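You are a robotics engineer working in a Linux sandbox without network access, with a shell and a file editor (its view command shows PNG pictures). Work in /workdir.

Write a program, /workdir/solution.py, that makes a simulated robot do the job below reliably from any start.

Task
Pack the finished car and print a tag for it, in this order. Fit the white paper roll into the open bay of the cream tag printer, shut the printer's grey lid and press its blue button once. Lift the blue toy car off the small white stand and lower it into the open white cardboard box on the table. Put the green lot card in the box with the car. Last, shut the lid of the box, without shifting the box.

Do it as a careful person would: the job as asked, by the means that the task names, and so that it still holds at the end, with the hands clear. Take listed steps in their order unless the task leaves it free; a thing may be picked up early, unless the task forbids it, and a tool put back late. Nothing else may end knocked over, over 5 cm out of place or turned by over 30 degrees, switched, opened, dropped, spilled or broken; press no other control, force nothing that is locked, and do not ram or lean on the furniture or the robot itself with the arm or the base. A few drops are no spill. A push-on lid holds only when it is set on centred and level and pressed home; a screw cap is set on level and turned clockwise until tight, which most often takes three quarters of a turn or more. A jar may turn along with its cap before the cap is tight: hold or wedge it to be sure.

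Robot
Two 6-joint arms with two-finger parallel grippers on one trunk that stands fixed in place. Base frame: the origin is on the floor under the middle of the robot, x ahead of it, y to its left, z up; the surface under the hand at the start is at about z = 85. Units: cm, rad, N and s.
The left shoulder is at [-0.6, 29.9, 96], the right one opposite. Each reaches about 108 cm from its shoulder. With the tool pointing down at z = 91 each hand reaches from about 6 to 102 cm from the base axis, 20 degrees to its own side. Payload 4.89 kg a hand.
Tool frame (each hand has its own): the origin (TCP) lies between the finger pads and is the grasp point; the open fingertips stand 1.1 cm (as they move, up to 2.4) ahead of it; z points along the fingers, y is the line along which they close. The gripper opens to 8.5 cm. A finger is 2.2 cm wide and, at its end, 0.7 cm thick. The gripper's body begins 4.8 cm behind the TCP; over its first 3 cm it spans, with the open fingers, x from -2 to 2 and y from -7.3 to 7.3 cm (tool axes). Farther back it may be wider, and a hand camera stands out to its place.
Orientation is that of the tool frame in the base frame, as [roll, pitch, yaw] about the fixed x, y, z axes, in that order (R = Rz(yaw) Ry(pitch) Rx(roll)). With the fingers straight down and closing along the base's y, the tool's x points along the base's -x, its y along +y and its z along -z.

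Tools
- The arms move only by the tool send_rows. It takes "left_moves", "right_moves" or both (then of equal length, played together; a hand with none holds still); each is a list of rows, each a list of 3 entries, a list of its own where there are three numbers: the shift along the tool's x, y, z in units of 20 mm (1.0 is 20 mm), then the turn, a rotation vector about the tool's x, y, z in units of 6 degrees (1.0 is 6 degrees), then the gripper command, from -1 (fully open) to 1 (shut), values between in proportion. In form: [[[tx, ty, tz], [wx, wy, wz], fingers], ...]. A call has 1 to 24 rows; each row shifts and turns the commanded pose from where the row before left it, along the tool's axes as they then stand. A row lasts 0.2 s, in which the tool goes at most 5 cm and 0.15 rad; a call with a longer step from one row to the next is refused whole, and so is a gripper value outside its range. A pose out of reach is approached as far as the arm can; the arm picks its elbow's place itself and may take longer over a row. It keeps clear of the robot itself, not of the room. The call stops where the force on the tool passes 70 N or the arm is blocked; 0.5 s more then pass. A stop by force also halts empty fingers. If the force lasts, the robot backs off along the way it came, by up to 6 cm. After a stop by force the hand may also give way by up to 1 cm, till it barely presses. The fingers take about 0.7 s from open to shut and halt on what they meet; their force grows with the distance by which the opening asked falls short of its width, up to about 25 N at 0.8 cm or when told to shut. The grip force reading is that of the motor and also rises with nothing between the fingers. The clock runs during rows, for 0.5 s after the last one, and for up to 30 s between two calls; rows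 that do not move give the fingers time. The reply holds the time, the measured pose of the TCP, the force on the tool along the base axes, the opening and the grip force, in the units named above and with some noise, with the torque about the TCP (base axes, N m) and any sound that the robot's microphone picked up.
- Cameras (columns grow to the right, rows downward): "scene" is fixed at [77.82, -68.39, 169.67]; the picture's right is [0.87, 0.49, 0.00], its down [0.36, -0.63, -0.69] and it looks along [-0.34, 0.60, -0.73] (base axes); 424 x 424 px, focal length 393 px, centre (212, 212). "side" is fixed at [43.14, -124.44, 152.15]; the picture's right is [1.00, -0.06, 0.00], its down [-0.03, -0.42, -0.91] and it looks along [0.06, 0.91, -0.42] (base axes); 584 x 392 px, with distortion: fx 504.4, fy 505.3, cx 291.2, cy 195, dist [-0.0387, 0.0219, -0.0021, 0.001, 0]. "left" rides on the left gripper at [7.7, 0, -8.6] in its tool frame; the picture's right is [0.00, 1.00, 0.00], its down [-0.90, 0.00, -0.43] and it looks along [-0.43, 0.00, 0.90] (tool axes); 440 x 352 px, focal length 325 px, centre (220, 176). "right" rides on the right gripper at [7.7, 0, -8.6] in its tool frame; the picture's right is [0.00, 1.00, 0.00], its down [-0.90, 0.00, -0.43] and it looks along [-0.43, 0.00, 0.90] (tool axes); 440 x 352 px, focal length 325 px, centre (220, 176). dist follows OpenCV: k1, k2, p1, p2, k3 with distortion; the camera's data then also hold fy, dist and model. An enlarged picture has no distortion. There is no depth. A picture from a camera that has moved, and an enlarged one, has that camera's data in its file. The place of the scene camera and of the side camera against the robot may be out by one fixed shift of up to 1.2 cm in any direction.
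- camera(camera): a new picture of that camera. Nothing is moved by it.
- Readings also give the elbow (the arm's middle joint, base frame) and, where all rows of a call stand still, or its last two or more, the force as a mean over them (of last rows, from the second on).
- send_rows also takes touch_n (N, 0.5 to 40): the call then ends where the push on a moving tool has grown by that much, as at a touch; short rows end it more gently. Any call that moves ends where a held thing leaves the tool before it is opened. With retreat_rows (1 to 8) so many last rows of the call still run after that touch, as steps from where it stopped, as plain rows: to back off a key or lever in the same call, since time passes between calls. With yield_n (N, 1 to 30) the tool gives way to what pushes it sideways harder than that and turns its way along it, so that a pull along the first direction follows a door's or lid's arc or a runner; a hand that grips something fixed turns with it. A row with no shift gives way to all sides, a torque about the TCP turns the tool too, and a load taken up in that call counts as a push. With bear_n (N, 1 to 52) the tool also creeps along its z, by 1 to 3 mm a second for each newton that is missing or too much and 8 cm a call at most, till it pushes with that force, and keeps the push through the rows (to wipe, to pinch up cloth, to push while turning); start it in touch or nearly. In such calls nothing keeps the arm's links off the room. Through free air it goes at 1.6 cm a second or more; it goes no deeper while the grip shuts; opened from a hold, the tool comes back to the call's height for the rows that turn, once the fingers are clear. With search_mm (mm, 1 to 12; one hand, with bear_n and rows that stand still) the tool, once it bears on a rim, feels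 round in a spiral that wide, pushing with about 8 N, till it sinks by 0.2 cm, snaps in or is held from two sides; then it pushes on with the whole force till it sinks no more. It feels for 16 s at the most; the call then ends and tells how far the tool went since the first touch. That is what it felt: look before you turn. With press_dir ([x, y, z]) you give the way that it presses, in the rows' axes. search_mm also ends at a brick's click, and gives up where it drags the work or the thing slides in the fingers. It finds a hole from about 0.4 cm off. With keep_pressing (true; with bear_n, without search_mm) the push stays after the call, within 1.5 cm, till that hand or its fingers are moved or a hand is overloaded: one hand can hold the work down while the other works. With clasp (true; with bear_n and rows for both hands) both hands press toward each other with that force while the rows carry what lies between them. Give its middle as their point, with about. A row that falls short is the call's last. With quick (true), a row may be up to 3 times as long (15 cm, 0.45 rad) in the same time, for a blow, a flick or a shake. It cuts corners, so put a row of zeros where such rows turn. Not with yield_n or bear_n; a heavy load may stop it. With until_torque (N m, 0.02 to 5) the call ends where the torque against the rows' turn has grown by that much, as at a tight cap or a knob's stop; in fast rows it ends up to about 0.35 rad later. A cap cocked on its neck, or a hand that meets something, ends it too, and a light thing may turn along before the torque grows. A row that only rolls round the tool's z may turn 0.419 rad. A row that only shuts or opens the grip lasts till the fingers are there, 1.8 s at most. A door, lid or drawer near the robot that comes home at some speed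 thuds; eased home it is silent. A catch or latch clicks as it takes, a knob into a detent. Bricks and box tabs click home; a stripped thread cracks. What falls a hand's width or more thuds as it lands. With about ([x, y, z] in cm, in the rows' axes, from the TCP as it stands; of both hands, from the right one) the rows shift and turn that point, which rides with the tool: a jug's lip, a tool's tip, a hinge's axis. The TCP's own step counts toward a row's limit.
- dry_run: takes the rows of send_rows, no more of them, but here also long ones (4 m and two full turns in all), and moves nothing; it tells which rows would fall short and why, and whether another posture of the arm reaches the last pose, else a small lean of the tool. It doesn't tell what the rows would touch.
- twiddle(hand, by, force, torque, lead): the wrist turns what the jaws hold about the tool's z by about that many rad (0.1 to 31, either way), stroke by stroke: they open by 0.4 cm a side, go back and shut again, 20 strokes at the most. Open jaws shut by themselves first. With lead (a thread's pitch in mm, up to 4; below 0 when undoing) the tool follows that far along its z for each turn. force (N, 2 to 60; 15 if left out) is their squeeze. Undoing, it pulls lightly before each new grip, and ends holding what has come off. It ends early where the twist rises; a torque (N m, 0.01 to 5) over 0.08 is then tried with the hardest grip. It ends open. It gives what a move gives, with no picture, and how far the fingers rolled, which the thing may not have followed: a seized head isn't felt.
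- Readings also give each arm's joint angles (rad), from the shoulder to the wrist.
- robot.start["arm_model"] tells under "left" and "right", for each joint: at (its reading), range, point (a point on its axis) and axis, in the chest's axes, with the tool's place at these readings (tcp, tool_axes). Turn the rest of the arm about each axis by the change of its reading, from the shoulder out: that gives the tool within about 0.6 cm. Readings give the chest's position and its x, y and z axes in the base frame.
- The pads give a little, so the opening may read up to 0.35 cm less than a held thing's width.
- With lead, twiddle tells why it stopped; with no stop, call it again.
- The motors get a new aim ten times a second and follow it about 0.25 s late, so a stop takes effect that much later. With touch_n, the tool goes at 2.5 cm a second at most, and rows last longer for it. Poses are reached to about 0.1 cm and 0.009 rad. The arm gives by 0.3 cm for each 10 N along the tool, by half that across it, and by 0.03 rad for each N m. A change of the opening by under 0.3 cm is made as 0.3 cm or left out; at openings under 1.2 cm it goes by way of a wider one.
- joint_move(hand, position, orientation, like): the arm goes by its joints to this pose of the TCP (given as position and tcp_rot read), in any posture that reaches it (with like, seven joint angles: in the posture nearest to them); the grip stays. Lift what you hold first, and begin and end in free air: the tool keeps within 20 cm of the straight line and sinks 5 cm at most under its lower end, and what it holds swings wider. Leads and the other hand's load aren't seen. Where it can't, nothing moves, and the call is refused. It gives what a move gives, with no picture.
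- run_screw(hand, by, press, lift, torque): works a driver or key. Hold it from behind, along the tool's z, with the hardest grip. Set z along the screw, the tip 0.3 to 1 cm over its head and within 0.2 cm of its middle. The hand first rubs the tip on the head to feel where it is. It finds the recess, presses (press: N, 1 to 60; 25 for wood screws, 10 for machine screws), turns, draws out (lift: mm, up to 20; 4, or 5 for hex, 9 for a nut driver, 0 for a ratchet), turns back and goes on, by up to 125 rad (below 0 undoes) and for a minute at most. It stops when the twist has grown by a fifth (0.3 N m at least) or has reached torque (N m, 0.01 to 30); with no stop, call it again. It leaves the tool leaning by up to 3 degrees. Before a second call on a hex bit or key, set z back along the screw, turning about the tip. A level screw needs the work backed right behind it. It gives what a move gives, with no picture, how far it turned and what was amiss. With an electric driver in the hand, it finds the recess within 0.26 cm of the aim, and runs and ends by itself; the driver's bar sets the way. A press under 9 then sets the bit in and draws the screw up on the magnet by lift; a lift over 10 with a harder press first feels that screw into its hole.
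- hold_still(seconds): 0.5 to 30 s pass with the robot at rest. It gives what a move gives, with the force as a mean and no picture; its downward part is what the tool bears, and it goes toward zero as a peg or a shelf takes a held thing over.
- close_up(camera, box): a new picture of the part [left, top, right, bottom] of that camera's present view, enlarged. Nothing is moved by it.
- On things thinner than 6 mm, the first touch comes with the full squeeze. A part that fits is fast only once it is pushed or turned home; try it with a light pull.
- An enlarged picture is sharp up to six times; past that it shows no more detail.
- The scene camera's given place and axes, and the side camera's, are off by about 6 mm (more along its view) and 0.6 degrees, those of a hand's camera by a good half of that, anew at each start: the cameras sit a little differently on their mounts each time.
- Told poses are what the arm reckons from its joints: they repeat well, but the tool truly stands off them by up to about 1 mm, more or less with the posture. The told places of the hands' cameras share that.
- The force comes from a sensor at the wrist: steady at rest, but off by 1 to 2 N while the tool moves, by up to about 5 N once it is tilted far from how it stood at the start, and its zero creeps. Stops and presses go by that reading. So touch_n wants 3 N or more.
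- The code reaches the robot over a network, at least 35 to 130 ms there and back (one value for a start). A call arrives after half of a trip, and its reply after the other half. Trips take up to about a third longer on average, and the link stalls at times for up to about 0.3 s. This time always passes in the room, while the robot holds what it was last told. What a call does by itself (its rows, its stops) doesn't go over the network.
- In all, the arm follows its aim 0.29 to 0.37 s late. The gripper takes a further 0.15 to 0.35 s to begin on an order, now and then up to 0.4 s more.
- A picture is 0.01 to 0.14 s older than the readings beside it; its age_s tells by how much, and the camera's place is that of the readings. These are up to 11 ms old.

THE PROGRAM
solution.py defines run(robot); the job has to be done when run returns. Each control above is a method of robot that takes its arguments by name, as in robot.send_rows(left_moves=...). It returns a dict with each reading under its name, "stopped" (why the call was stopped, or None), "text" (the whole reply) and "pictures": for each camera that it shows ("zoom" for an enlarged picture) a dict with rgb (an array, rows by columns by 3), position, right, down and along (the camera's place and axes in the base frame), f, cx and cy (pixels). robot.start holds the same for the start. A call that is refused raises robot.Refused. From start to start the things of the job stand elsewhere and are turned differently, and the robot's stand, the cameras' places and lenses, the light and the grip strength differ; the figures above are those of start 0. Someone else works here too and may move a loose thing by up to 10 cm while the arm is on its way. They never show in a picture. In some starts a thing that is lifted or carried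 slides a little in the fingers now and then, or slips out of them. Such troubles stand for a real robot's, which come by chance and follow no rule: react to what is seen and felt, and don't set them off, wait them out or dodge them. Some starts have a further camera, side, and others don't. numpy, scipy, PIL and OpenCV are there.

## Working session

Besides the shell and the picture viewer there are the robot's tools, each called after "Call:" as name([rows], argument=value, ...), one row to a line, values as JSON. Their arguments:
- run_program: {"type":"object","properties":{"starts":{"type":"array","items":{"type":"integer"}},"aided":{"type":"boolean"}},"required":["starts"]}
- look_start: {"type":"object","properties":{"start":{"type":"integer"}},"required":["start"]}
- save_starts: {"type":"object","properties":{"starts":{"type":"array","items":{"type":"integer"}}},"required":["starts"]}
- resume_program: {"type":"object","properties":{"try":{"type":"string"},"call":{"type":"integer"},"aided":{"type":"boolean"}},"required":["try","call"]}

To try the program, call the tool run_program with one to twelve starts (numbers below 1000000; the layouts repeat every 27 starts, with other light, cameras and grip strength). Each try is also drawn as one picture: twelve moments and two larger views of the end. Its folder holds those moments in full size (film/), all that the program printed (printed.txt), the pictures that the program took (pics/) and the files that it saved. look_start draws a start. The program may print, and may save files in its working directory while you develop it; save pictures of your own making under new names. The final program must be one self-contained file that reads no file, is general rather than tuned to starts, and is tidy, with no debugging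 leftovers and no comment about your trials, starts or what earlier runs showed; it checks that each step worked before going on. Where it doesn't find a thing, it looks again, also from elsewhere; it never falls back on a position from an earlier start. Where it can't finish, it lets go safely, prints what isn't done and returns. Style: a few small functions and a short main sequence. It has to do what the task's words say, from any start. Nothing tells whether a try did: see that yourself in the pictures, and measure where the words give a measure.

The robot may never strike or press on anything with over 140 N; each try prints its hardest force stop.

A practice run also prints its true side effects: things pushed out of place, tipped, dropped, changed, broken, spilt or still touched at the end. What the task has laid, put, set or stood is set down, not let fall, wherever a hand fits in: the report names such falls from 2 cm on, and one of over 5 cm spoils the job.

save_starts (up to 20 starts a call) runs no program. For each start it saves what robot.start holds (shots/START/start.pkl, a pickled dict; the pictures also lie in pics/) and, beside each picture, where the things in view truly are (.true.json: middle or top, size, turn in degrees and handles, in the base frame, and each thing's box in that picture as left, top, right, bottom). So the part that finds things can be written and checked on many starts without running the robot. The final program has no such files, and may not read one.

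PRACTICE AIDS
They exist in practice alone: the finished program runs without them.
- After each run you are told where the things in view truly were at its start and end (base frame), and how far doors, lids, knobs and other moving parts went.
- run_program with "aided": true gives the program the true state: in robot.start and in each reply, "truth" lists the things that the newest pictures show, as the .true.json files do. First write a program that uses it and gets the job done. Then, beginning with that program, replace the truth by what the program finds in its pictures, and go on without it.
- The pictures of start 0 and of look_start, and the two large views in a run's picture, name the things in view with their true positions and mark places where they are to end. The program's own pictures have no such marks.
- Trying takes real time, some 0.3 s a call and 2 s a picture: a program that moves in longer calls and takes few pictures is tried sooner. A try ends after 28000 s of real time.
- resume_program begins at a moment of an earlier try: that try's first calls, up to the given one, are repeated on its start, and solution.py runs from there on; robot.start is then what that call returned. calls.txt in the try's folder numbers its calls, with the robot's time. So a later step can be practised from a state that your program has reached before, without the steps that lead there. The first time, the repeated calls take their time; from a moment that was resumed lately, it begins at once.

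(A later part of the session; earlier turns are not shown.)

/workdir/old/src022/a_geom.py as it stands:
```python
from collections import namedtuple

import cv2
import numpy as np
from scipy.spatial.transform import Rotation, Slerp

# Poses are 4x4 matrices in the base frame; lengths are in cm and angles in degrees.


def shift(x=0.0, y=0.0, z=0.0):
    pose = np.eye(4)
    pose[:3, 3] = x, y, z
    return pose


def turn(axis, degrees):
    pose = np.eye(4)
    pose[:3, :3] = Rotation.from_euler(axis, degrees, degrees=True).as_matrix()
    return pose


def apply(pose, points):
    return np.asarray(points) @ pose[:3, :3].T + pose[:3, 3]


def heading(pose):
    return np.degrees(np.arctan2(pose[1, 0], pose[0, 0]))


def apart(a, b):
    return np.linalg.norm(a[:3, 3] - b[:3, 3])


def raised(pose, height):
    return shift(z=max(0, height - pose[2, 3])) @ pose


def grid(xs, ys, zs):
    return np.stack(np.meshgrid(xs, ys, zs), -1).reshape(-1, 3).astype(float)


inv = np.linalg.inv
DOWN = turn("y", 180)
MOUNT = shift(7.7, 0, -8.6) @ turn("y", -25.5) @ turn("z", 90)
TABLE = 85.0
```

```bash
cd /workdir && ls runs | tail -12 && wc -l src/*.py dev/tail.py && cat src/a_geom.py src/b_vision.py
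```

```text
029_start22
030_start22
031_start22
032_start22
033_start13
033_start16
033_start19
033_start20
033_start21
033_start23
033_start24
033_start25
   56 src/a_geom.py
  148 src/b_vision.py
  133 src/c_things.py
  173 src/d_hand.py
   83 src/e_bench.py
  371 src/f_steps.py
  180 dev/tail.py
 1144 total
from collections import namedtuple
from contextlib import suppress
from itertools import cycle

import cv2
import numpy as np
from scipy.spatial.transform import Rotation, Slerp

# Poses are 4x4 matrices in the base frame; lengths are in cm and angles in degrees.


def shift(x=0.0, y=0.0, z=0.0):
    pose = np.eye(4)
    pose[:3, 3] = x, y, z
    return pose


def turn(axis, degrees):
    pose = np.eye(4)
    pose[:3, :3] = Rotation.from_euler(axis, degrees, degrees=True).as_matrix()
    return pose


def apply(pose, points):
    return np.asarray(points) @ pose[:3, :3].T + pose[:3, 3]


def heading(pose):
    return np.degrees(np.arctan2(pose[1, 0], pose[0, 0]))


def apart(a, b):
    return np.linalg.norm(a[:3, 3] - b[:3, 3])


def raised(pose, height):
    return shift(z=max(0, height - pose[2, 3])) @ pose


def grid(xs, ys, zs):
    return np.stack(np.meshgrid(xs, ys, zs), -1).reshape(-1, 3).astype(float)


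def span(a, b):
    return np.linspace(a, b, int(abs(b - a) / 1.2) + 2)


def block(low, high):
    """Points that fill the space between two corners."""
    return grid(*map(span, low, high))


inv = np.linalg.inv
DOWN = turn("y", 180)
MOUNT = shift(7.7, 0, -8.6) @ turn("y", -25.5) @ turn("z", 90)
TABLE = 85.0


def line(*corners, step=0.7):
    """Points along a polyline, each with its direction."""
    pieces = []
    for a, b in zip(np.array(corners[:-1], float), np.array(corners[1:], float)):
        count = max(2, round(np.linalg.norm(b - a) / step))
        pieces += [(a + (b - a) * (k + 0.5) / count, b - a) for k in range(count)]
    return np.array(pieces)


def rectangle(x0, x1, y0, y1, z, step=0.7, corner=0.0):
    """The four sides of a level rectangle, less its rounded corners."""
    return np.concatenate([line((x0 + corner, y, z), (x1 - corner, y, z), step=step) for y in (y0, y1)]
                          + [line((x, y0 + corner, z), (x, y1 - corner, z), step=step) for x in (x0, x1)])


def circle(x, y, z, radius, count=24):
    angles = np.arange(count) * 2 * np.pi / count
    return np.array([((x + radius * c, y + radius * s, z), (-s, c, 0)) for c, s in zip(np.cos(angles), np.sin(angles))])


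def placed(pose, outline):
    return np.stack([apply(pose, outline[:, 0]), outline[:, 1] @ pose[:3, :3].T], 1)


class View:
    """A picture with its camera's pose, its white-balanced colours and its edges."""

    def __init__(self, picture, pose):
        self.pose, self.f = pose, picture["f"]
        self.centre = np.array([picture["cx"], picture["cy"]]) - 0.5
        rgb = cv2.GaussianBlur(picture["rgb"].astype(np.float32), (0, 0), 0.9)
        level = rgb.min(2)
        white = np.median(rgb[level >= np.percentile(level, 75)], 0)
        self.rgb = rgb / white
        v, u = np.indices(level.shape)
        self.hidden = (v > 225) & (abs(u - self.centre[0]) > 100)
        self.fields = {0: self.trace_edges()}

    def trace_edges(self):
        """Thin edges, each as a vector at twice the angle of its direction."""
        soft = np.sqrt(self.rgb)
        dx, dy = cv2.Sobel(soft, -1, 1, 0) / 8, cv2.Sobel(soft, -1, 0, 1) / 8
        field = np.dstack([(dy * dy - dx * dx).sum(2), -2 * (dx * dy).sum(2)])
        power = np.linalg.norm(field, axis=2) + 1e-12
        strength = np.sqrt(power)
        across = 0.5 * np.arctan2(-field[..., 1], -field[..., 0])
        v, u = np.indices(strength.shape, np.float32)
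        sides = [cv2.remap(strength, u + s * np.cos(across), v + s * np.sin(across), cv2.INTER_LINEAR) for s in (1, -1)]
        grain = np.percentile(strength, 30)
        weight = np.clip((strength - 2 * grain - 0.002) / 0.012, 0, 1) * (strength >= np.maximum(*sides))
        return field * (weight / power)[..., None].astype(np.float32)

    def edges(self, blur):
        if blur not in self.fields:
            self.fields[blur] = cv2.GaussianBlur(self.fields[0], (0, 0), blur) * (2.5 * blur)
            self.fields[blur][self.hidden] = np.nan
        return self.fields[blur]

    def pixels(self, points):
        local = apply(inv(self.pose), points)
        return local[..., :2] / np.maximum(local[..., 2:], 1e-3) * self.f + self.centre

    def hide(self, points):
        """Leaves out what a solid with these corners covers in the picture."""
        if apply(inv(self.pose), points)[:, 2].min() > 1:
            hull = cv2.convexHull(self.pixels(points).astype(np.int32))
            self.hidden |= cv2.fillConvexPoly(np.zeros(self.hidden.shape, np.uint8), hull, 1) > 0

    def shows(self, colour, points):
        """For each point: 1 where the picture has that colour, 0 where it hasn't, nan outside the picture."""
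        u, v = np.moveaxis(np.round(self.pixels(points)).astype(int), -1, 0)
        inside = (u >= 0) & (v >= 0) & (u < self.rgb.shape[1]) & (v < self.rgb.shape[0])
        mask = np.where(self.hidden, np.nan, colour(*np.moveaxis(self.rgb, -1, 0)))
        return np.where(inside, mask[v * inside, u * inside], np.nan)

    def agreement(self, outline, poses, slack):
        """For each pose and outline point: 1 on a like edge, about 0 elsewhere, nan outside the picture."""
        local = (inv(self.pose) @ poses).astype(np.float32)
        points = local[:, :3, :3] @ outline[:, 0].T.astype(np.float32) + local[:, :3, 3:]
        along = local[:, :3, :3] @ outline[:, 1].T.astype(np.float32)
        depth = np.maximum(points[:, 2], 1e-3)
        x, y = points[:, 0] / depth, points[:, 1] / depth
        dx, dy = along[:, 0] - x * along[:, 2], along[:, 1] - y * along[:, 2]
        blur = 2 ** int(np.clip(np.round(np.log2(slack * self.f / np.median(depth) + 1e-6)), 0, 4))
        u, v = x * np.float32(self.f) + np.float32(self.centre[0]), y * np.float32(self.f) + np.float32(self.centre[1])
        edge = cv2.remap(self.edges(blur), u, v, cv2.INTER_LINEAR, borderValue=(np.nan, np.nan))
        return np.clip((edge[..., 0] * (dx * dx - dy * dy) + edge[..., 1] * 2 * dx * dy) / (dx * dx + dy * dy + 1e-9), -0.2, 1)


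def support(outline, poses, views, slack=0.0):
    """How much of the outline lies on edges, from 0 to 1, for each pose."""
    scores = []
    for start in range(0, len(poses), 4000):
        hits = np.hstack([view.agreement(outline, poses[start:start + 4000], slack) for view in views])
        seen = np.maximum(np.isfinite(hits).sum(1), 0.8 * len(outline))
        scores.append(np.nansum(hits, 1) / seen)
    return np.concatenate(scores)


def nudged(pose, steps):
    """The pose after each step of x, y, z and three turns in its own axes."""
    moves = np.tile(np.eye(4), (len(steps), 1, 1))
    moves[:, :3, :3] = Rotation.from_rotvec(steps[:, 3:], degrees=True).as_matrix()
    moves[:, :3, 3] = steps[:, :3]
    return pose @ moves


def fit(outline, pose, spread, views):
    """Slides an outline onto the pictures' edges; gives its pose and its support."""
    random = np.random.default_rng(0)
    lever = np.radians(np.linalg.norm(outline[:, 0] - outline[:, 0].mean(0), axis=1).mean())
    mean, spread = np.zeros(6), np.array(spread, float)
    cover = np.diag(spread ** 2)
    slack = 0.5 * max(spread[:3].max(), spread[3:].max() * lever)
    for _ in range(16):
        steps = random.multivariate_normal(mean, cover, 250, method="eigh")
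        best = steps[np.argsort(-support(outline, nudged(pose, steps), views, slack))[:30]]
        cover = 0.35 * cover + 0.65 * (best - mean).T @ (best - mean) / len(best)
        mean, slack = best.mean(0), slack * 0.72
    pose = nudged(pose, mean[None])
    return pose[0], support(outline, pose, views)[0]


def mirrored(outline):
    """The outline together with its mirror image in y."""
    return np.concatenate([outline, outline * (1, -1, 1)])


OPEN_PADS = mirrored(np.concatenate([
    line((-1.06, 4.25, -1.6), (-1.06, 4.25, 0.5), step=0.2),
    line((-0.6, 4.25, 1.08), (0.6, 4.25, 1.08), step=0.12),
    line((1.0, 4.3, 0.89), (1.0, 4.87, 0.89), step=0.06),
    line((1.1, 4.92, -2.63), (1.1, 4.92, 0.5), step=0.2),
    line((1.1, 4.4, -2.63), (1.1, 4.4, 0.5), step=0.3),
    line((1.1, 4.4, -2.63), (1.1, 4.92, -2.63), step=0.07)]))


def mount_error(pictures):
    """How a hand's camera truly sits on its mount, from where it sees its own open pads."""
    views = [View(picture, np.eye(4)) for picture in pictures]
    for view in views:
        view.hidden[:] = False
    pads = placed(inv(MOUNT), OPEN_PADS)
    tries = [fit(pads, shift(z=depth), (0.3, 0.3, 0.4, 0, 0, 0.3), views) for depth in (-0.8, 0, 0.8)]
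    error, quality = max(tries, key=lambda found: found[1])
    return inv(error) if quality > 0.4 else np.eye(4)
```

```bash
cd /workdir && cat src/c_things.py src/d_hand.py src/e_bench.py
```

```text
def blue(r, g, b):
    return (b > 1.5 * r + 0.03) & (b > 1.1 * g)


def yellow(r, g, b):
    return (g > 1.4 * b + 0.05) & (r > g) & (r < 1.5 * g)


def orange(r, g, b):
    return (r > 1.5 * g + 0.05) & (g > 1.1 * b)


def green(r, g, b):
    return (g > 1.07 * r) & (g > 1.05 * b) & (r > 0.2) & (r > 0.7 * g)


def cardboard(r, g, b):
    return (g > 0.15) & (b > 0.84 * r) & (b < (1.09 - 0.125 * g) * r) & (abs(g - r) < 0.06 * r)


def dark(r, g, b):
    return (r < 0.45) & (g < 0.45) & (b < 0.45)


def pale(r, g, b):
    return (r > 0.55) & (g > 0.55) & (b > 0.5)


def paper(r, g, b):
    return (g > 0.97) & (r > 1.035 * b) & (abs(r - g) < 0.04)


# A shape's patch has its colour, and so has its origin, which lies at one of its heights. It looks the same after a
# turn by its period. Step and spread set the search for it, and least is the support that it needs. The origins: on the
# roll's top face or in its middle, on the printer's button, the car's roof, the card's middle and the box's hinge.
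Shape = namedtuple("Shape", "outline colour patch heights period step spread least bulk")
ROLL = Shape(np.concatenate([circle(0, 0, 0, 2.9, 36), circle(0, 0, 0, 0.95, 16)]), dark, grid(0, 0, 0),
             (91.0, 92.7, 99.4), 0, 0.5, (0.4, 0.4, 0.1, 0, 0, 0), 0.47, block((-2.9, -2.9, -6), (2.9, 2.9, 0)))
LYING_ROLL = Shape(mirrored(np.concatenate([placed(turn("x", 90), circle(0, 0, 3, 2.9, 40)[3:18]), line((2.9, 0, 0), (2.9, 3, 0), step=0.45),
                                            line((-2.9, 0, 0), (-2.9, 3, 0), step=0.45)])), paper, grid((-1, 1), (-2, 0, 2), 2.7),
                   (87.9, 96.3), 180, 0.6, (0.5, 0.5, 0.2, 0, 0, 4), 0.45, block((-2.9, -3, -2.9), (2.9, 3, 2.9)))
PRINTER = Shape(np.concatenate([
    circle(0, 0, 0, 0.97, 16), circle(4.05, -1.1, -0.5, 0.5, 8), circle(4.05, 8.0, -0.5, 0.5, 8),
    rectangle(-0.85, 0.95, 2.45, 8.0, -0.5, step=0.5), line((9, -0.15, -0.5), (2.75, -0.15, -0.5), (2.75, 7.05, -0.5), (9, 7.05, -0.5)),
    line((12, -1.95, -0.5), (-2.4, -1.95, -0.5), (-2.4, 8.85, -0.5), (12, 8.85, -0.5), step=1.0)]), blue, grid(0, 0, 0),
    (93.9,), 360, 0.5, (0.4, 0.4, 0.1, 0, 0, 3), 0.38, np.vstack([block((-2.4, -2, -8), (12.5, 9, -0.5)), block((11, -2, 0), (12.5, 9, 10))]))
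CAR = Shape(np.concatenate([
    rectangle(-2.42, 2.42, -2.88, 2.88, 0, step=0.25, corner=1.0), circle(0.6, 0, 0.3, 0.45, 8),
    rectangle(-9.9, 6.3, -4.05, 4.05, -3.0, step=0.5, corner=2.0)]), yellow, grid((-1.5, 0, 1.5), (-1.8, 1.8), 0),
    (94.2, 91.4), 360, 0.7, (0.5, 0.5, 0.3, 0, 0, 4), 0.35, block((-10.1, -4.2, -6.2), (6.4, 4.2, 0)))
CARD = Shape(rectangle(-6.35, 6.35, -3.8, 3.8, 0, step=0.5), green, grid((-5, -2, 2, 5), (-2.6, 0, 2.6), 0),
             (85.1, 87.3, 89.5, 91.7, 93.9), 180, 1.0, (0.7, 0.7, 1.0, 3, 5, 4), 0.35, block((-6.4, -3.8, 0), (6.4, 3.8, 0)))
FLAT_CARD = CARD._replace(heights=(85.1,), spread=(0.7, 0.7, 0, 0, 0, 4))
DRIVER = Shape(circle(0, 0, 0, 1.7, 24), orange, grid(0, 0, 0), (105.0,), 0, 0.5, (0.4, 0.4, 0, 0, 0, 0), 0.2, block((-2, -2, -18), (2, 2, 1.5)))
BOX_LID = np.concatenate([line((-9.75, 0, 0), (-9.75, -11.1, 0), (9.75, -11.1, 0), (9.75, 0, 0), step=1.0),
                          line((-9, -11.4, -1.7), (9, -11.4, -1.7), step=1.0)])


def open_box(lid):
    """The box with its lid at that angle."""
    swing = turn("x", -lid)
    outline = np.concatenate([rectangle(-9.7, 9.7, -11.1, -0.3, -0.25), placed(swing, BOX_LID)])
    patch = np.vstack([grid((-8, -3, 3, 8), (-9.7, -1.5), -1), grid((-8, 8), -5.6, -1), apply(swing, grid((-8, -3, 3, 8), (-3, -6, -9), 0))])
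    cover = np.vstack([block((-9.8, -11.2, 0), (9.8, 0, 0)), block((-9, -11.1, -2), (9, -11.1, -1))])
    bulk = np.vstack([block((-9.8, -11.2, -8.6), (9.8, 0, 0)), apply(swing, cover)])
    return Shape(outline, cardboard, patch, (93.7,), 360, 1.5, (0.8, 0.8, 0, 0, 0, 4), 0.3, bulk)


def share(colour, points, views):
    """Of the points along the last axis but one, the share that the pictures show in that colour."""
    votes = np.concatenate([view.shows(colour, points) for view in views], -1)
    return np.nansum(votes, -1) / np.maximum(np.isfinite(votes).sum(-1), 0.7 * points.shape[-2])


def tint(shape, poses, views):
    return share(shape.colour, shape.patch @ poses[:, :3, :3].transpose(0, 2, 1) + poses[:, None, :3, 3], views)


def find(shape, views, near=(62, 0), within=75):
    """The pose at which the pictures show the shape best, with its support."""
    span = np.arange(-within, within, shape.step)
    spots = grid(near[0] + span, near[1] + span, shape.heights)
    spots = spots[(np.hypot(*(spots[:, :2] - near[:2]).T) < within) & (share(shape.colour, spots[:, None], views) > 0.4)]
    poses = np.array([turn("z", yaw) for yaw in range(0, max(shape.period, 1), 9)], np.float32)[None].repeat(len(spots), 0)
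    poses[..., :3, 3] = spots[:, None]
    poses = poses.reshape(-1, 4, 4)
    tints = tint(shape, poses, views)
    poses, tints = poses[tints > 0.4], tints[tints > 0.4]
    if not len(poses):
        return None, 0
    scores = tints ** 2 * support(shape.outline[::2], poses, views, 0.5 * shape.step)
    found = []
    for _ in range(6):
        start = poses[np.argmax(scores)].astype(float)
        pose, quality = fit(shape.outline, start, shape.spread, views)
        found.append((pose, quality * min(1, 0.2 + tint(shape, pose[None], views)[0])))
        scores[(np.linalg.norm(poses[:, :3, 3] - start[:3, 3], axis=1) < 2) & (poses[:, :3, 0] @ start[:3, 0] > 0.95)] = -1
    return max(found, key=lambda result: result[1])


class Mishap(Exception):
    """A step went wrong in a way that a new try may put right."""


class Thing:
    """A thing on the table: the shapes that it may show and, while that is known, its pose."""

    def __init__(self, name, *shapes):
        self.name, self.shapes, self.shape, self.pose = name, shapes, shapes[0], None

    def search(self, views):
        for shape in self.shapes:
            pose, quality = find(shape, views)
            if self.pose is None and quality > shape.least:
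                self.shape, self.pose = shape, pose

    def sight(self, *views):
        """Where the pictures show it, at or near its last place."""
        pose, quality = fit(self.shape.outline, self.pose, np.multiply(self.shape.spread, 0.7), views)
        elsewhere, better = find(self.shape, views, self.pose[:2, 3], 13)
        if better > max(quality + 0.1, self.shape.least):
            return elsewhere
        if quality < 0.8 * self.shape.least:
            self.pose = None
            raise Mishap(f"the {self.name} is no longer in sight")
        return pose

    def check(self, *views):
        """Takes its pose anew from the pictures; tells how far it has moved."""
        before, self.pose = self.pose, self.sight(*views)
        return apart(before, self.pose)


# What a hand holds, its pose in the tool's frame and its width between the fingers.
Load = namedtuple("Load", "thing seat width")
OPEN = 8.5


def aimed(point, distance, bearing=0, pitch=0):
    """The tool's pose at which its camera looks at a point, pitched from straight down toward a bearing."""
    camera = shift(*point) @ turn("z", bearing) @ turn("y", -pitch) @ DOWN @ shift(z=-distance) @ turn("z", 90)
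    return camera @ inv(MOUNT)


def solids(opening):
    """The gripper as blocks in its own frame: fingers, links, body, wrist, camera and plug."""
    fingers, links = opening / 2 + 1.3, 6.1 + 0.14 * opening
    return np.array([[(-1.1, -fingers, -3), (1.1, fingers, 2.4 - 0.018 * opening ** 2)], [(-2, -links, -8.5), (2, links, -2.6)],
                     [(-3.8, -3.8, -15), (3.8, 3.8, -8)], [(-6, -6, -30), (6, 6, -15)],
                     [(3, -4, -12), (9.8, 4, -7.5)], [(-6.4, -2.5, -14), (-3, 2.5, -9)]])


class Hand:
    """One arm with its gripper and its camera."""

    def __init__(self, robot, side):
        self.robot, self.side, self.sign = robot, side, 1 if side == "left" else -1
        self.opening, self.load, self.other, self.clicks = OPEN, None, None, 0
        self.correction = mount_error([robot.start["pictures"][side], robot.camera(camera=side)["pictures"][side]])
        self.note(robot.start)

    def note(self, reply):
        self.width = reply[self.side + "_gripper_width"]
        self.pose = shift(*reply[self.side + "_position"])
        self.pose[:3, :3] = Rotation.from_euler("xyz", reply[self.side + "_tcp_rot"]).as_matrix()

    def mind_load(self, reply):
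        slipped = f"({self.side} hand): the held thing left" in (reply["stopped"] or "")
        if self.load and (slipped or reply[self.side + "_gripper_width"] < self.load.width - 1):
            lost, self.load = self.load, None
            raise Mishap(f"the {lost.thing.name} slipped out of the fingers")

    def bearing(self, point):
        """The direction in which the arm stretches to a point."""
        return np.degrees(np.arctan2(point[1] - 42 * self.sign, point[0] - 6))

    def split(self, pose):
        """The tool's lean, and its yaw as the wrist has to take it: within half a turn of the arm's direction."""
        arm = self.bearing(pose[:3, 3])
        rotation = Rotation.from_matrix((pose @ DOWN)[:3, :3])
        yaw = (2 * np.degrees(np.arctan2(*rotation.as_quat()[2:])) - arm + 180) % 360 - 180 + arm
        return rotation * Rotation.from_euler("z", -yaw, degrees=True), yaw

    def twist(self, pose):
        return abs(self.split(pose)[1] - self.bearing(pose[:3, 3]))

    def path(self, goals, pace):
        """Poses on straight lines through the goals, eased at each and at most pace cm apart."""
        poses = []
        for start, goal in zip([self.pose, *goals], goals):
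            (lean0, yaw0), (lean1, yaw1) = self.split(start), self.split(goal)
            angle = abs(yaw1 - yaw0) + np.degrees((lean0.inv() * lean1).magnitude())
            count = int(np.ceil(1.5 * max(apart(start, goal) / pace, angle / 8, 0.1)))
            leans = Slerp([0, 1], Rotation.concatenate([lean0, lean1]))
            for t in np.arange(1, count + 1) / count:
                s = min(t * t * (3 - 2 * t), 1)
                pose = shift(*start[:3, 3] + s * (goal - start)[:3, 3])
                pose[:3, :3] = leans(s).as_matrix()
                poses.append(pose @ turn("z", yaw0 + s * (yaw1 - yaw0)) @ DOWN)
        return poses

    def rows(self, poses):
        steps = inv(np.array([self.pose, *poses[:-1]])) @ np.array(poses)
        turns = Rotation.from_matrix(steps[:, :3, :3]).as_rotvec(degrees=True) / 6
        return [[(step[:3, 3] / 2).tolist(), spin.tolist(), 1 - 2 * self.opening / OPEN] for step, spin in zip(steps, turns)]

    def follow(self, poses, **options):
        """Moves through the poses; tells why it was stopped, if it was."""
        rows = self.rows(poses)
        for first in range(0, len(rows), 24):
            reply = self.robot.send_rows(**{self.side + "_moves": rows[first:first + 24]}, **options)
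            self.note(reply)
            self.clicks += "click" in reply["text"].partition("heard:")[2]
            self.mind_load(reply)
            self.other.mind_load(reply)
            if reply["stopped"]:
                return reply["stopped"]

    def move(self, *goals, pace=4.5, **options):
        stopped = self.follow(self.path(goals, pace) + [goals[-1]], **options)
        if stopped or apart(self.pose, goals[-1]) > 0.6:
            raise Mishap(f"the {self.side} hand didn't get through: {stopped or 'out of reach'}")

    def touch(self, goal, force):
        """Creeps toward the goal till it meets something; tells how far short it ended."""
        self.follow(self.path([goal], 0.5), touch_n=force)
        return apart(self.pose, goal)

    def blocks(self):
        """The gripper and its load as blocks in the tool's frame."""
        bulk = apply(self.load.seat, self.load.thing.shape.bulk) if self.load else np.zeros((1, 3))
        return np.vstack([solids(self.width), [[bulk.min(0), bulk.max(0)]]])

    def way(self, goal):
        """Up till hand and load clear everything on the table, across, and down to the goal."""
        level = 109.5 + self.blocks()[..., 2].max()
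        return [raised(self.pose, level), raised(goal, level), goal]

    def travel(self, goal):
        self.move(*self.way(goal), pace=3.5 if self.load else 4.5)

    def reaches(self, route):
        poses = self.path(self.way(route[0]) + route[1:], 30)
        poses = poses[::-(len(poses) // 24 + 1)][::-1]
        return "every row is in reach" in self.robot.dry_run(**{self.side + "_moves": self.rows(poses)})["text"]

    def choose(self, options, route=lambda option: option):
        """The first of the options whose route the arm can take."""
        for option in options:
            if self.reaches(route(option)):
                return option
        raise Mishap(f"the {self.side} hand has no way to get there")

    def grip(self, opening):
        self.opening = min(opening, OPEN)
        self.follow([self.pose])

    def take(self, thing, pose, width):
        self.grip(0)
        if abs(self.width - width) > 0.4:
            raise Mishap(f"the fingers missed the {thing.name}")
        self.load, thing.pose = Load(thing, inv(self.pose) @ pose, width), None

    def release(self, opening):
        self.load = None
        self.grip(opening)

    def see(self, with_load=False):
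        """A view from the hand's camera that leaves out the other hand and, unless asked for, what that holds."""
        picture = self.robot.camera(camera=self.side)["pictures"][self.side]
        pose = shift(*picture["position"])
        pose[:3, :3] = Rotation.from_matrix(np.transpose([picture[axis] for axis in ("right", "down", "along")])).as_matrix()
        view = View(picture, pose @ self.correction)
        for corners in self.other.blocks()[:-1 if with_load else None]:
            view.hide(apply(self.other.pose, grid(*corners.T)))
        return view

    def look(self, point, distance, bearings, pitch):
        """Looks at a point along the first of the bearings that the arm can take."""
        self.travel(self.choose([aimed(point, distance, bearing, pitch) for bearing in bearings], lambda pose: [pose]))
        return self.see()

    def look_down(self, point, aside=0):
        """Looks straight down on a point, turned aside from the arm's direction as far as asked or as it can."""
        return self.look(point, 32, self.bearing(point) + np.array([aside, aside * 0.6, 0, 50, -50]), 0)

    def reseat(self, outline, views):
        """Finds how the load has slid along the pads and pivoted on them."""
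        pose, quality = fit(placed(self.load.seat, outline), self.pose, (0.5, 0, 0.5, 0, 8, 0), views)
        if quality < 0.3:
            raise Mishap(f"the {self.load.thing.name} can't be seen in the hand")
        self.load = self.load._replace(seat=inv(self.pose) @ pose @ self.load.seat)

    def park(self):
        self.travel(shift(42, 52 * self.sign, 122) @ DOWN)

    def withdraw(self):
        """Backs out of whatever the hand was doing, keeping its load."""
        if self.pose[2, 3] < 112:
            self.grip(0 if self.load else self.width + 0.8)
            self.follow(self.path([self.pose @ shift(z=-6)], 1.5))
        self.park()
        if not self.load:
            self.grip(OPEN)


def clearance(poses, blocks, points):
    """The least distance between the points and the blocks carried through the poses; negative inside one."""
    least = np.inf
    for pose in poses:
        local = apply(inv(pose), points)[:, None]
        beyond = np.maximum(blocks[:, 0] - local, local - blocks[:, 1])
        least = min(least, (np.linalg.norm(np.maximum(beyond, 0), axis=2) + np.minimum(beyond.max(2), 0)).min(initial=np.inf))
    return least


def by_room(options, room, enough=2.5):
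    """The options that leave any room: first, in their order, those with enough of it, then the roomier ones."""
    rooms = np.array([min(room(option), enough) for option in options])
    return [options[k] for k in np.argsort(-rooms, kind="stable") if rooms[k] > 0.2]


# Pairs of spots (x, y toward the hand's own side, pitch) at which a hand looks to survey the table.
OUTLOOKS = ((48, 16, 5), (72, 28, 12)), ((44, 2, 10), (62, 32, 8)), ((44, 30, 5), (68, 14, 25)), ((46, -8, 22), (58, 22, 5))


class Bench:
    """The two hands and what they know of the things on the table."""

    def __init__(self, robot):
        self.hands = self.left, self.right = Hand(robot, "left"), Hand(robot, "right")
        self.left.other, self.right.other = self.right, self.left
        self.roll, self.printer = Thing("roll", ROLL, LYING_ROLL), Thing("printer", PRINTER)
        self.car, self.card, self.box = Thing("car", CAR), Thing("card", CARD), Thing("box", open_box(100))
        self.loose = [self.roll, self.printer, self.car, self.card, self.box, Thing("screwdriver", DRIVER)]
        self.rest = Thing("card's rest", CARD._replace(bulk=block((-4, -4, -6.5), (4, 4, 0))))
        self.outlooks, self.lid, self.pressed = cycle(OUTLOOKS), 100.0, False

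    def holds(self, thing):
        return any(hand.load and hand.load.thing is thing for hand in self.hands)

    def survey(self):
        """Looks over the table, from other places each time, for all that has no known place."""
        views, outlook = [], next(self.outlooks)
        for hand in self.hands:
            for x, y, pitch in outlook:
                point = x, y * hand.sign, TABLE
                views.append(hand.look(point, 56, (0, hand.bearing(point)), pitch))
            hand.park()
        for thing in self.loose:
            if thing.pose is None and not self.holds(thing):
                thing.search(views)

    def locate(self, thing):
        for _ in OUTLOOKS:
            if thing.pose is None:
                self.survey()
        if thing.pose is None:
            raise Mishap(f"the {thing.name} is nowhere in sight")
        return thing.pose

    def obstacles(self, but=None):
        """Points that fill the things which a hand may run into."""
        clouds = [apply(thing.pose, thing.shape.bulk) for thing in [*self.loose, self.rest] if thing is not but and thing.pose is not None]
        return np.vstack([np.empty((0, 3)), *clouds])

    def set_down(self, hand):
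        """Sets a hand's load on a free spot at the front of the table."""
        blocks, points = hand.blocks(), self.obstacles()
        spots = [shift(40, y, TABLE + blocks[..., 2].max()) @ turn("z", -90 * hand.sign) @ DOWN for y in sorted(range(-21, 45, 3), key=abs)]
        spots = by_room(spots, lambda spot: clearance([shift(z=up) @ spot for up in range(0, 21, 5)], blocks, points), 6)
        spot = hand.choose(spots, lambda spot: [spot])
        hand.travel(shift(z=3) @ spot)
        hand.touch(shift(z=-1.5) @ spot, 3)
        hand.release(OPEN)
        hand.withdraw()

    def start_over(self, keep=None):
        """Backs the hands out and frees them of all but the thing to keep."""
        first, second = sorted(self.hands, key=lambda hand: (bool(hand.load), hand.pose[2, 3]))
        with suppress(Mishap):
            first.withdraw()
        second.withdraw()
        first.withdraw()
        for hand in self.hands:
            if hand.load and hand.load.thing is not keep:
                self.set_down(hand)
```

```bash
cd /workdir && cat src/f_steps.py
```

```text
def pick_from_above(bench, hand, thing, grips, width):
    """Comes down on a thing in stages, looking at it anew at each, and takes it by the roomiest grip."""
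    def descent(grip):
        return [thing.pose @ grip @ shift(z=-back) for back in range(20, -1, -2)]

    points = bench.obstacles(thing)
    for _ in range(3):
        grip = hand.choose(by_room(grips, lambda grip: clearance(descent(grip), solids(OPEN), points)), lambda grip: descent(grip)[::5])
        hand.travel(descent(grip)[0])
        if thing.check(hand.see()) > 1.5:
            continue
        hand.move(descent(grip)[-1] @ shift(z=-5))
        if thing.check(hand.see()) > 1.5:
            continue
        hand.move(descent(grip)[-1], pace=0.5, touch_n=6)
        return hand.take(thing, thing.pose, width)
    raise Mishap(f"the {thing.name} doesn't stay put")


# The tool's pose, from the middle of the lying roll, as the right hand holds it by its end faces.
END_GRIP = DOWN @ shift(z=-2.8)


def pick_roll(bench):
    """The left hand takes the roll if it stands, the right if it lies; from too far off the other brings it nearer."""
    roll, above = bench.roll, shift(z=22) @ bench.locate(bench.roll) @ DOWN
    if roll.shape is ROLL:
        yaws = sorted(range(-90, 100, 15), key=lambda yaw: abs(yaw - 45))
        hand, grips, width = bench.left, [turn("z", yaw) @ DOWN @ shift(z=0.5) for yaw in yaws], 5.7
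    else:
        hand, grips, width = bench.right, [turn("z", yaw) @ END_GRIP for yaw in (0, 180)], 6.0
    if hand.reaches([above]):
        return pick_from_above(bench, hand, roll, grips, width)
    pick_from_above(bench, hand.other, roll, grips, width)
    bench.set_down(hand.other)
    pick_roll(bench)


def hand_over(giver, taker, grasp, pose, width):
    """The taker closes in on the thing at that pose and grips it; the giver lets go and makes way."""
    taker.move(grasp @ shift(z=-4), pace=2)
    taker.move(grasp, pace=0.5, touch_n=6)
    taker.take(giver.load.thing, pose, width)
    giver.release(OPEN)
    giver.move(giver.pose @ shift(z=-8))
    giver.park()


def hand_over_roll(bench):
    """The left hand holds the roll out aslant, and the right takes it by its end faces."""
    left, right, points = bench.left, bench.right, bench.obstacles()
    giving, taking = turn("x", -45) @ turn("z", 90) @ DOWN @ shift(z=-2.5), turn("x", 45) @ END_GRIP
    swept = [shift(z=up) @ pose @ shift(z=-back) for pose in (giving, taking) for up in (0, 5, 10) for back in (0, 8)]
    middles = [shift(x, y, z) for z in (98, 103, 108, 113) for y in (-28, -34, -22) for x in (48, 42, 54)]
    middle = left.choose(by_room(middles, lambda middle: clearance(middle @ swept, solids(OPEN), points), 4), lambda middle: [middle @ giving])
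    left.travel(middle @ giving)
    right.travel(middle @ taking @ shift(z=-10))
    foot = circle(0, 0, -6, 2.9, 48)
    left.reseat(np.concatenate([ROLL.outline, foot[apply(left.load.seat, foot[:, 0])[:, 0] > 0.5]]), [left.see(), right.see(with_load=True)])
    roll = left.pose @ left.load.seat
    grasp = shift(*apply(roll, (0, 0, -3))) @ turn("x", np.degrees(np.arctan2(roll[2, 2], roll[1, 2]))) @ END_GRIP
    hand_over(left, right, grasp, roll, 6.0)


def over_bay(bench, x, z, lean):
    """The hand's pose that holds the roll's middle x beyond the middle of the bay and z above its rim."""
    return bench.locate(bench.printer) @ shift(6.9 + x, 3.45, z - 0.65) @ turn("y", -lean) @ END_GRIP


def look_at_printer(bench):
    bench.right.travel(over_bay(bench, -4.5, 15, 6))
    view = bench.right.see()
    bench.printer.check(view)
    return view


def load_roll(bench):
    hand = bench.right
    look_at_printer(bench)
    hand.park()
    pick_roll(bench)
    if bench.left.load:
        hand_over_roll(bench)
    hand.move(raised(hand.pose, 100), pace=2.5)
    ahead = over_bay(bench, -6, 7, 15)
    low_way_is_free = clearance(hand.path([ahead], 3), hand.blocks(), bench.obstacles(bench.printer)) > 2
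    hand.move(*[ahead] if low_way_is_free else hand.way(ahead), pace=3)
    hand.move(over_bay(bench, -1.2, 7, 10), over_bay(bench, -0.3, 4, 4), pace=2)
    if hand.touch(over_bay(bench, -0.3, -1.8, 4), 4) > 2.2:
        raise Mishap("the roll doesn't go into the bay")
    hand.move(hand.pose @ shift(z=-0.1))
    hand.release(6.8)
    hand.move(over_bay(bench, -0.5, 4, 6), over_bay(bench, -4, 15, 10))
    hand.grip(OPEN)


def printer_shows(bench, colour, patch):
    """The share of a patch on the printer that has this colour, seen from above."""
    view = look_at_printer(bench)
    return share(colour, apply(bench.printer.pose, patch), [view])


def roll_is_in(bench):
    return printer_shows(bench, pale, grid((6.1, 6.9, 7.7), np.linspace(1.25, 5.65, 9), -1.9)) > 0.9


def lid_route(hinge, length, opening, tool):
    """Poses at which the shut fingers stay behind a lid's free edge as it swings shut."""
    route, side = [], np.sign(tool[:3, 0] @ hinge[:3, 1])
    for angle in np.linspace(opening, 0, int(opening / 4) + 2):
        edge = apply(hinge @ turn("x", -angle), (0, -length, 0.1))
        contact = edge + 1.8 * (hinge @ turn("x", -min(angle, 90)))[:3, 1]
        route.append(shift(*contact) @ tool @ shift(1.1 * side, 0, -2.4))
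    return route


def shut_lid(hand, route, force):
    """Leads a lid round by the route and presses it home."""
    hand.grip(0)
    hand.travel(route[0] @ shift(z=-6))
    hand.move(route[0], pace=0.5, touch_n=force)
    if hand.follow(route[1:-3]) or hand.touch(shift(z=-1) @ route[-1], force) > 1.5:
        raise Mishap("something keeps the lid from shutting")
    hand.move(hand.pose @ shift(z=-5))
    hand.grip(OPEN)


def shut_printer(bench):
    printer = bench.locate(bench.printer)
    hinge = printer @ shift(12.3, 3.45, 0.2) @ turn("z", -90)
    shut_lid(bench.right, lid_route(hinge, 10.1, 92, turn("z", heading(printer)) @ turn("y", -25) @ DOWN), 5)


def printer_is_shut(bench):
    return printer_shows(bench, pale, grid((3.2, 5, 7), (-1.1, 3.45, 8), 0.2)) < 0.1


def print_tag(bench):
    hand, button = bench.right, bench.locate(bench.printer) @ DOWN @ shift(z=-2.4)
    if bench.pressed:
        return
    hand.grip(0)
    hand.travel(button @ shift(z=-2))
    clicks = hand.clicks
    hand.touch(button @ shift(z=0.8), 6)
    hand.move(button @ shift(z=-4))
    bench.pressed = hand.clicks > clicks
    hand.grip(OPEN)


def tag_is_out(bench):
    return printer_shows(bench, pale, grid(span(-6, -3.5), span(1.5, 5.4), -6)) > 0.4


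def look_into_box(bench, *asides):
    """Takes the box's place and its lid's angle from above; opposed views make up for the camera's aim."""
    box, poses = bench.box, []
    bench.right.park()
    for aside in asides:
        view = bench.left.look_down(apply(bench.locate(box), (0, -4.5, 0)), aside)
        box.check(view)
        poses.append(box.pose)
    if apart(poses[0], poses[-1]) > 1.5:
        raise Mishap("the box has moved")
    angles, change = np.arange(50, 153.0), inv(poses[0]) @ poses[-1]
    bench.lid = angles[np.argmax(support(BOX_LID, box.pose @ [turn("x", -angle) for angle in angles], [view]))]
    box.shape, box.pose = open_box(bench.lid), poses[0] @ shift(*change[:3, 3] / 2) @ turn("z", heading(change) / 2)
    return view


def box_routes(bench, hand, stations, seating):
    """The hand's poses that bring its load through stations (y, z, lean) in the box's frame, facing either way."""
    routes = [[bench.box.pose @ shift(0, y, z) @ turn("x", lean) @ turn("z", facing) @ seating @ inv(hand.load.seat)
               for y, z, lean in stations] for facing in (0, 180)]
    return sorted(routes, key=lambda route: hand.twist(route[0]))


def lower_into_box(bench, hand, slants, *way_in):
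    """Lowers a hand's load into the box, while the other watches from the side at one of the slants."""
    watcher, box = hand.other, bench.box.pose
    bearings = sorted(hand.sign * np.arange(45, 151, 15), key=lambda bearing: -np.cos(np.radians(bearing - heading(box) - slants)).max())
    hand.travel(hand.choose(box_routes(bench, hand, *way_in))[0])
    watcher.look(apply(box, (0, -4, 4)), 44, bearings, 50)
    hand.reseat(hand.load.thing.shape.outline, [hand.see(), watcher.see(with_load=True)])
    route = hand.choose(box_routes(bench, hand, *way_in))
    for station in route[:2]:
        hand.move(station, pace=2)
        if apart(box, bench.box.sight(watcher.see())) > 1.3:
            raise Mishap("the box has moved")
    hand.move(*route[2:-1], pace=0.5, touch_n=5)
    if hand.touch(route[-1], 3) > 2:
        raise Mishap(f"the {hand.load.thing.name} doesn't go into the box")
    return route, -box[:3, 1]


def pack_car(bench):
    hand = bench.left
    bench.locate(bench.car)
    look_into_box(bench, -90, 90)
    pick_from_above(bench, hand, bench.car, [shift(-0.6, 0, 0.5) @ turn("z", yaw) @ DOWN for yaw in (0, 180)], 5.65)
    hand.move(raised(hand.pose, 116), pace=2.5)
    stations = (-8, 20.5, 10), (-7.1, 8, 10), (-6.9, 6.5, 10), (-6.9, 1.5, 10), (-6.4, -0.5, 3), (-6.4, -3.1, 3)
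    route, outward = lower_into_box(bench, hand, (35, 145), stations, shift(x=1.85))
    hand.release(6.4)
    hand.move(shift(*0.3 * outward) @ shift(z=2) @ route[4], shift(*1.5 * outward) @ shift(z=1) @ route[3], shift(*2 * outward) @ route[0], pace=2)
    hand.grip(OPEN)


def car_is_in(bench):
    view, box = look_into_box(bench, 0), bench.box.pose
    car, quality = find(CAR, [view], apply(box, (0, -5.6, 0)), 5)
    return quality > CAR.least and car[2, 3] < 92.8 and abs(car[:3, 0] @ box[:3, 0]) > 0.97


# The card's pose in the frame of the tool that pinches the middle of a long edge.
PINCHED = shift(z=4.75) @ turn("x", -90)


def pinch(hand, card, side, along, slope, rise, opening):
    """Pinches the card's long edge on that side by its faces, sloping down to a point a little above it."""
    pads = card.pose @ side @ shift(along, 1.9, rise) @ turn("x", slope - 90) @ DOWN @ shift(z=-2.4)
    grasp = pads @ turn("z", 90 + 90 * hand.sign)
    hand.grip(opening)
    hand.travel(grasp @ shift(z=-6))
    if card.check(hand.see()) > 1:
        raise Mishap("the card has moved")
    hand.move(grasp, pace=0.5, touch_n=6)
    hand.take(card, pads @ PINCHED @ shift(x=along), 0)
    hand.move(shift(z=10) @ hand.pose, pace=2)


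def pick_card(bench):
    """The right hand pinches the card where it stands out over its rest; a fallen one is fetched from the table."""
    hand, card, middle = bench.right, bench.card, bench.locate(bench.card)[:3, 3]
    if middle[2] < TABLE + 5:
        return fetch_flat_card(bench, bench.left if middle[1] > 0 else bench.right)
    bench.rest.pose = card.pose
    card.check(hand.look(middle, 33, (60, 30, 90), 30), hand.look(middle, 33, (0, 30, -30), 5))
    if card.pose[2, 3] < TABLE + 5:
        raise Mishap("the card has fallen")
    pinch(hand, card, turn("z", 180 * (card.pose[0, 1] < 0)), 0, 18, 1.3, 4)


def table_edge(hand):
    """How far ahead the table begins: at the first long straight edge beyond the robot's stand."""
    view, xs = hand.look_down((32, 25 * hand.sign, TABLE)), np.arange(21, 38, 0.2)
    edges = support(line((0, 15 * hand.sign, TABLE), (0, 35 * hand.sign, TABLE)), np.array([shift(x) for x in xs]), [view]) > 0.5
    if not edges.any():
        raise Mishap("the table's edge can't be seen")
    return xs[edges.argmax()]


def drag_route(bench, hand, edge):
    """The fingertips' way with the flat card, to where its end stands out over the edge and the wrist has room."""
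    def room(route):
        poses, wrist = hand.path(route, 5), shift(edge, route[-1][1, 3] - 14 * hand.sign, TABLE)
        return min(clearance(poses, solids(5), points), clearance([wrist], np.array([[(-9, -9, 12), (7, 9, 26)]]), points),
                   clearance(poses @ inv(route[0]) @ start, np.array([[(-5.4, -2.8, 0), (5.4, 2.8, 0)]]), points))

    card, points, (x, y, z) = bench.card.pose, bench.obstacles(bench.card), bench.card.pose[:3, 3]
    start, skew = card @ turn("z", 180 * (card[0, 0] < 0)), turn("z", -12 * hand.sign)
    ways = [[start, *(shift(*bend, z) @ skew for bend in bends), shift(edge + 2, spot, z) @ skew]
            for spot in sorted(np.arange(12, 43, 5) * hand.sign, key=lambda spot: abs(spot - y)) for bends in ([], [(x, spot)], [(edge + 6, y)])]
    presses = [shift(x=2) @ turn("z", yaw) @ DOWN @ shift(z=-2) for yaw in (0, -90, 90)]
    return hand.choose(by_room([[stop @ press for stop in way] for way in ways for press in presses], room))


def slide_card(bench, hand, edge):
    """Drags the card there stroke by stroke, as it lags behind the fingertips."""
    card = bench.card
    card.shape, card.pose = FLAT_CARD, shift(*card.pose[:2, 3], TABLE + 0.1) @ turn("z", heading(card.pose))
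    for _ in range(16):
        card.check(hand.look_down(card.pose[:3, 3]))
        route = drag_route(bench, hand, edge)
        if abs((route[-1] - route[0])[0, 3]) < 0.7 and apart(route[0], route[-1]) < 3 and route[0][:3, 0] @ route[-1][:3, 0] > 0.99:
            return
        hand.grip(5)
        hand.travel(shift(z=3) @ route[0])
        hand.touch(shift(z=-1) @ route[0], 3)
        hand.follow(hand.path([shift(z=hand.pose[2, 3] - stop[2, 3]) @ stop for stop in route[1:]], 1.2)[:14], bear_n=8)
        card.pose = shift(*(hand.pose - route[0])[:2, 3]) @ card.pose
    raise Mishap("the card doesn't follow the fingers")


def fetch_flat_card(bench, hand):
    """Slides the card out over the table's front edge and pinches it there, reaching outward along the edge."""
    card, edge = bench.card, table_edge(hand)
    slide_card(bench, hand, edge)
    side = turn("z", 180 * (card.pose[1, 1] * hand.sign > 0))
    border = card.pose @ side @ shift(y=3.8)
    pinch(hand, card, side, (edge - 2.8 - border[0, 3]) / border[0, 0], 14, 1.7, 6)


def hand_over_card(bench):
    """The right hand holds the card out level, and the left pinches its other long edge."""
    left, right = bench.left, bench.right
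    right.travel(shift(45, -18, 124) @ turn("z", -135) @ turn("x", -90) @ DOWN)
    grasp = right.pose @ right.load.seat @ turn("x", 180) @ inv(PINCHED)
    left.travel(grasp @ shift(z=-9))
    hand_over(right, left, grasp, grasp @ PINCHED, 0)


def pack_card(bench):
    """Stands the card in the gap between the car and the wall that bears the hinge."""
    left, right = bench.hands
    way_in = ((-7, 9, 20), (-3, 2, 24), (-0.9, -2.5, 24), (-0.7, -4.5, 24), (-0.6, -7.1, 18)), turn("x", 90) @ shift(y=3.8)
    look_into_box(bench, 90, -90)
    left.park()
    if not bench.holds(bench.card):
        pick_card(bench)
    if right.load and not any(map(right.reaches, box_routes(bench, right, *way_in))):
        hand_over_card(bench)
    hand = left if left.load else right
    route, outward = lower_into_box(bench, hand, (55, 125, 235, 305), *way_in)
    hand.release(1.2)
    hand.move(shift(*outward) @ shift(z=0.5) @ route[3], shift(*2 * outward) @ route[0], pace=2)
    hand.grip(OPEN)


def card_is_in(bench):
    view = look_into_box(bench, 0)
    return share(green, apply(bench.box.pose, grid(span(-9, 9), np.arange(-10.8, 0, 0.4), 0)), [view]) > 0.03


def shut_box(bench):
    hand, box, points = bench.left, bench.locate(bench.box), bench.obstacles(bench.box)
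    routes = [lid_route(box, 11.15, bench.lid + 10, turn("z", heading(box) + yaw) @ DOWN) for yaw in (90, 270)]
    routes = by_room(sorted(routes, key=lambda route: hand.twist(route[0])), lambda route: clearance(route[::3], solids(0), points))
    shut_lid(hand, hand.choose(routes), 4)


def box_is_shut(bench):
    top = apply(bench.box.pose, grid(span(-9, 9), span(-10.5, -0.5), 0))
    view = bench.left.look_down(top.mean(0))
    return share(pale, top, [view]) > 0.85 and share(blue, top, [view]) < 0.01


def attempt(robot, bench, act, worked, cargo):
    """Does a step till a look shows that it worked; before each new try the hands back off."""
    for again in range(8):
        try:
            if again:
                bench.start_over(keep=bench.card)
                if cargo and not bench.holds(cargo) and cargo.pose is None and worked(bench):
                    return True
            act(bench)
            if worked(bench):
                return True
        except (Mishap, robot.Refused) as trouble:
            print("Trouble:", trouble)
    return False


def run(robot):
    bench = Bench(robot)
    steps = [("fit the roll into the printer", load_roll, roll_is_in, bench.roll),
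             ("shut the printer's lid", shut_printer, printer_is_shut, None),
             ("print the tag", print_tag, tag_is_out, None),
             ("lower the car into the box", pack_car, car_is_in, bench.car),
             ("put the card in the box", pack_card, card_is_in, bench.card),
             ("shut the box", shut_box, box_is_shut, None)]
    while steps and attempt(robot, bench, *steps[0][1:]):
        cargo = steps.pop(0)[-1]
        bench.loose = [thing for thing in bench.loose if thing is not cargo]
    try:
        bench.start_over()
    except (Mishap, robot.Refused) as trouble:
        print("Trouble:", trouble)
    print("Not done: " + "; ".join(step[0] for step in steps) if steps else "All done.")
```

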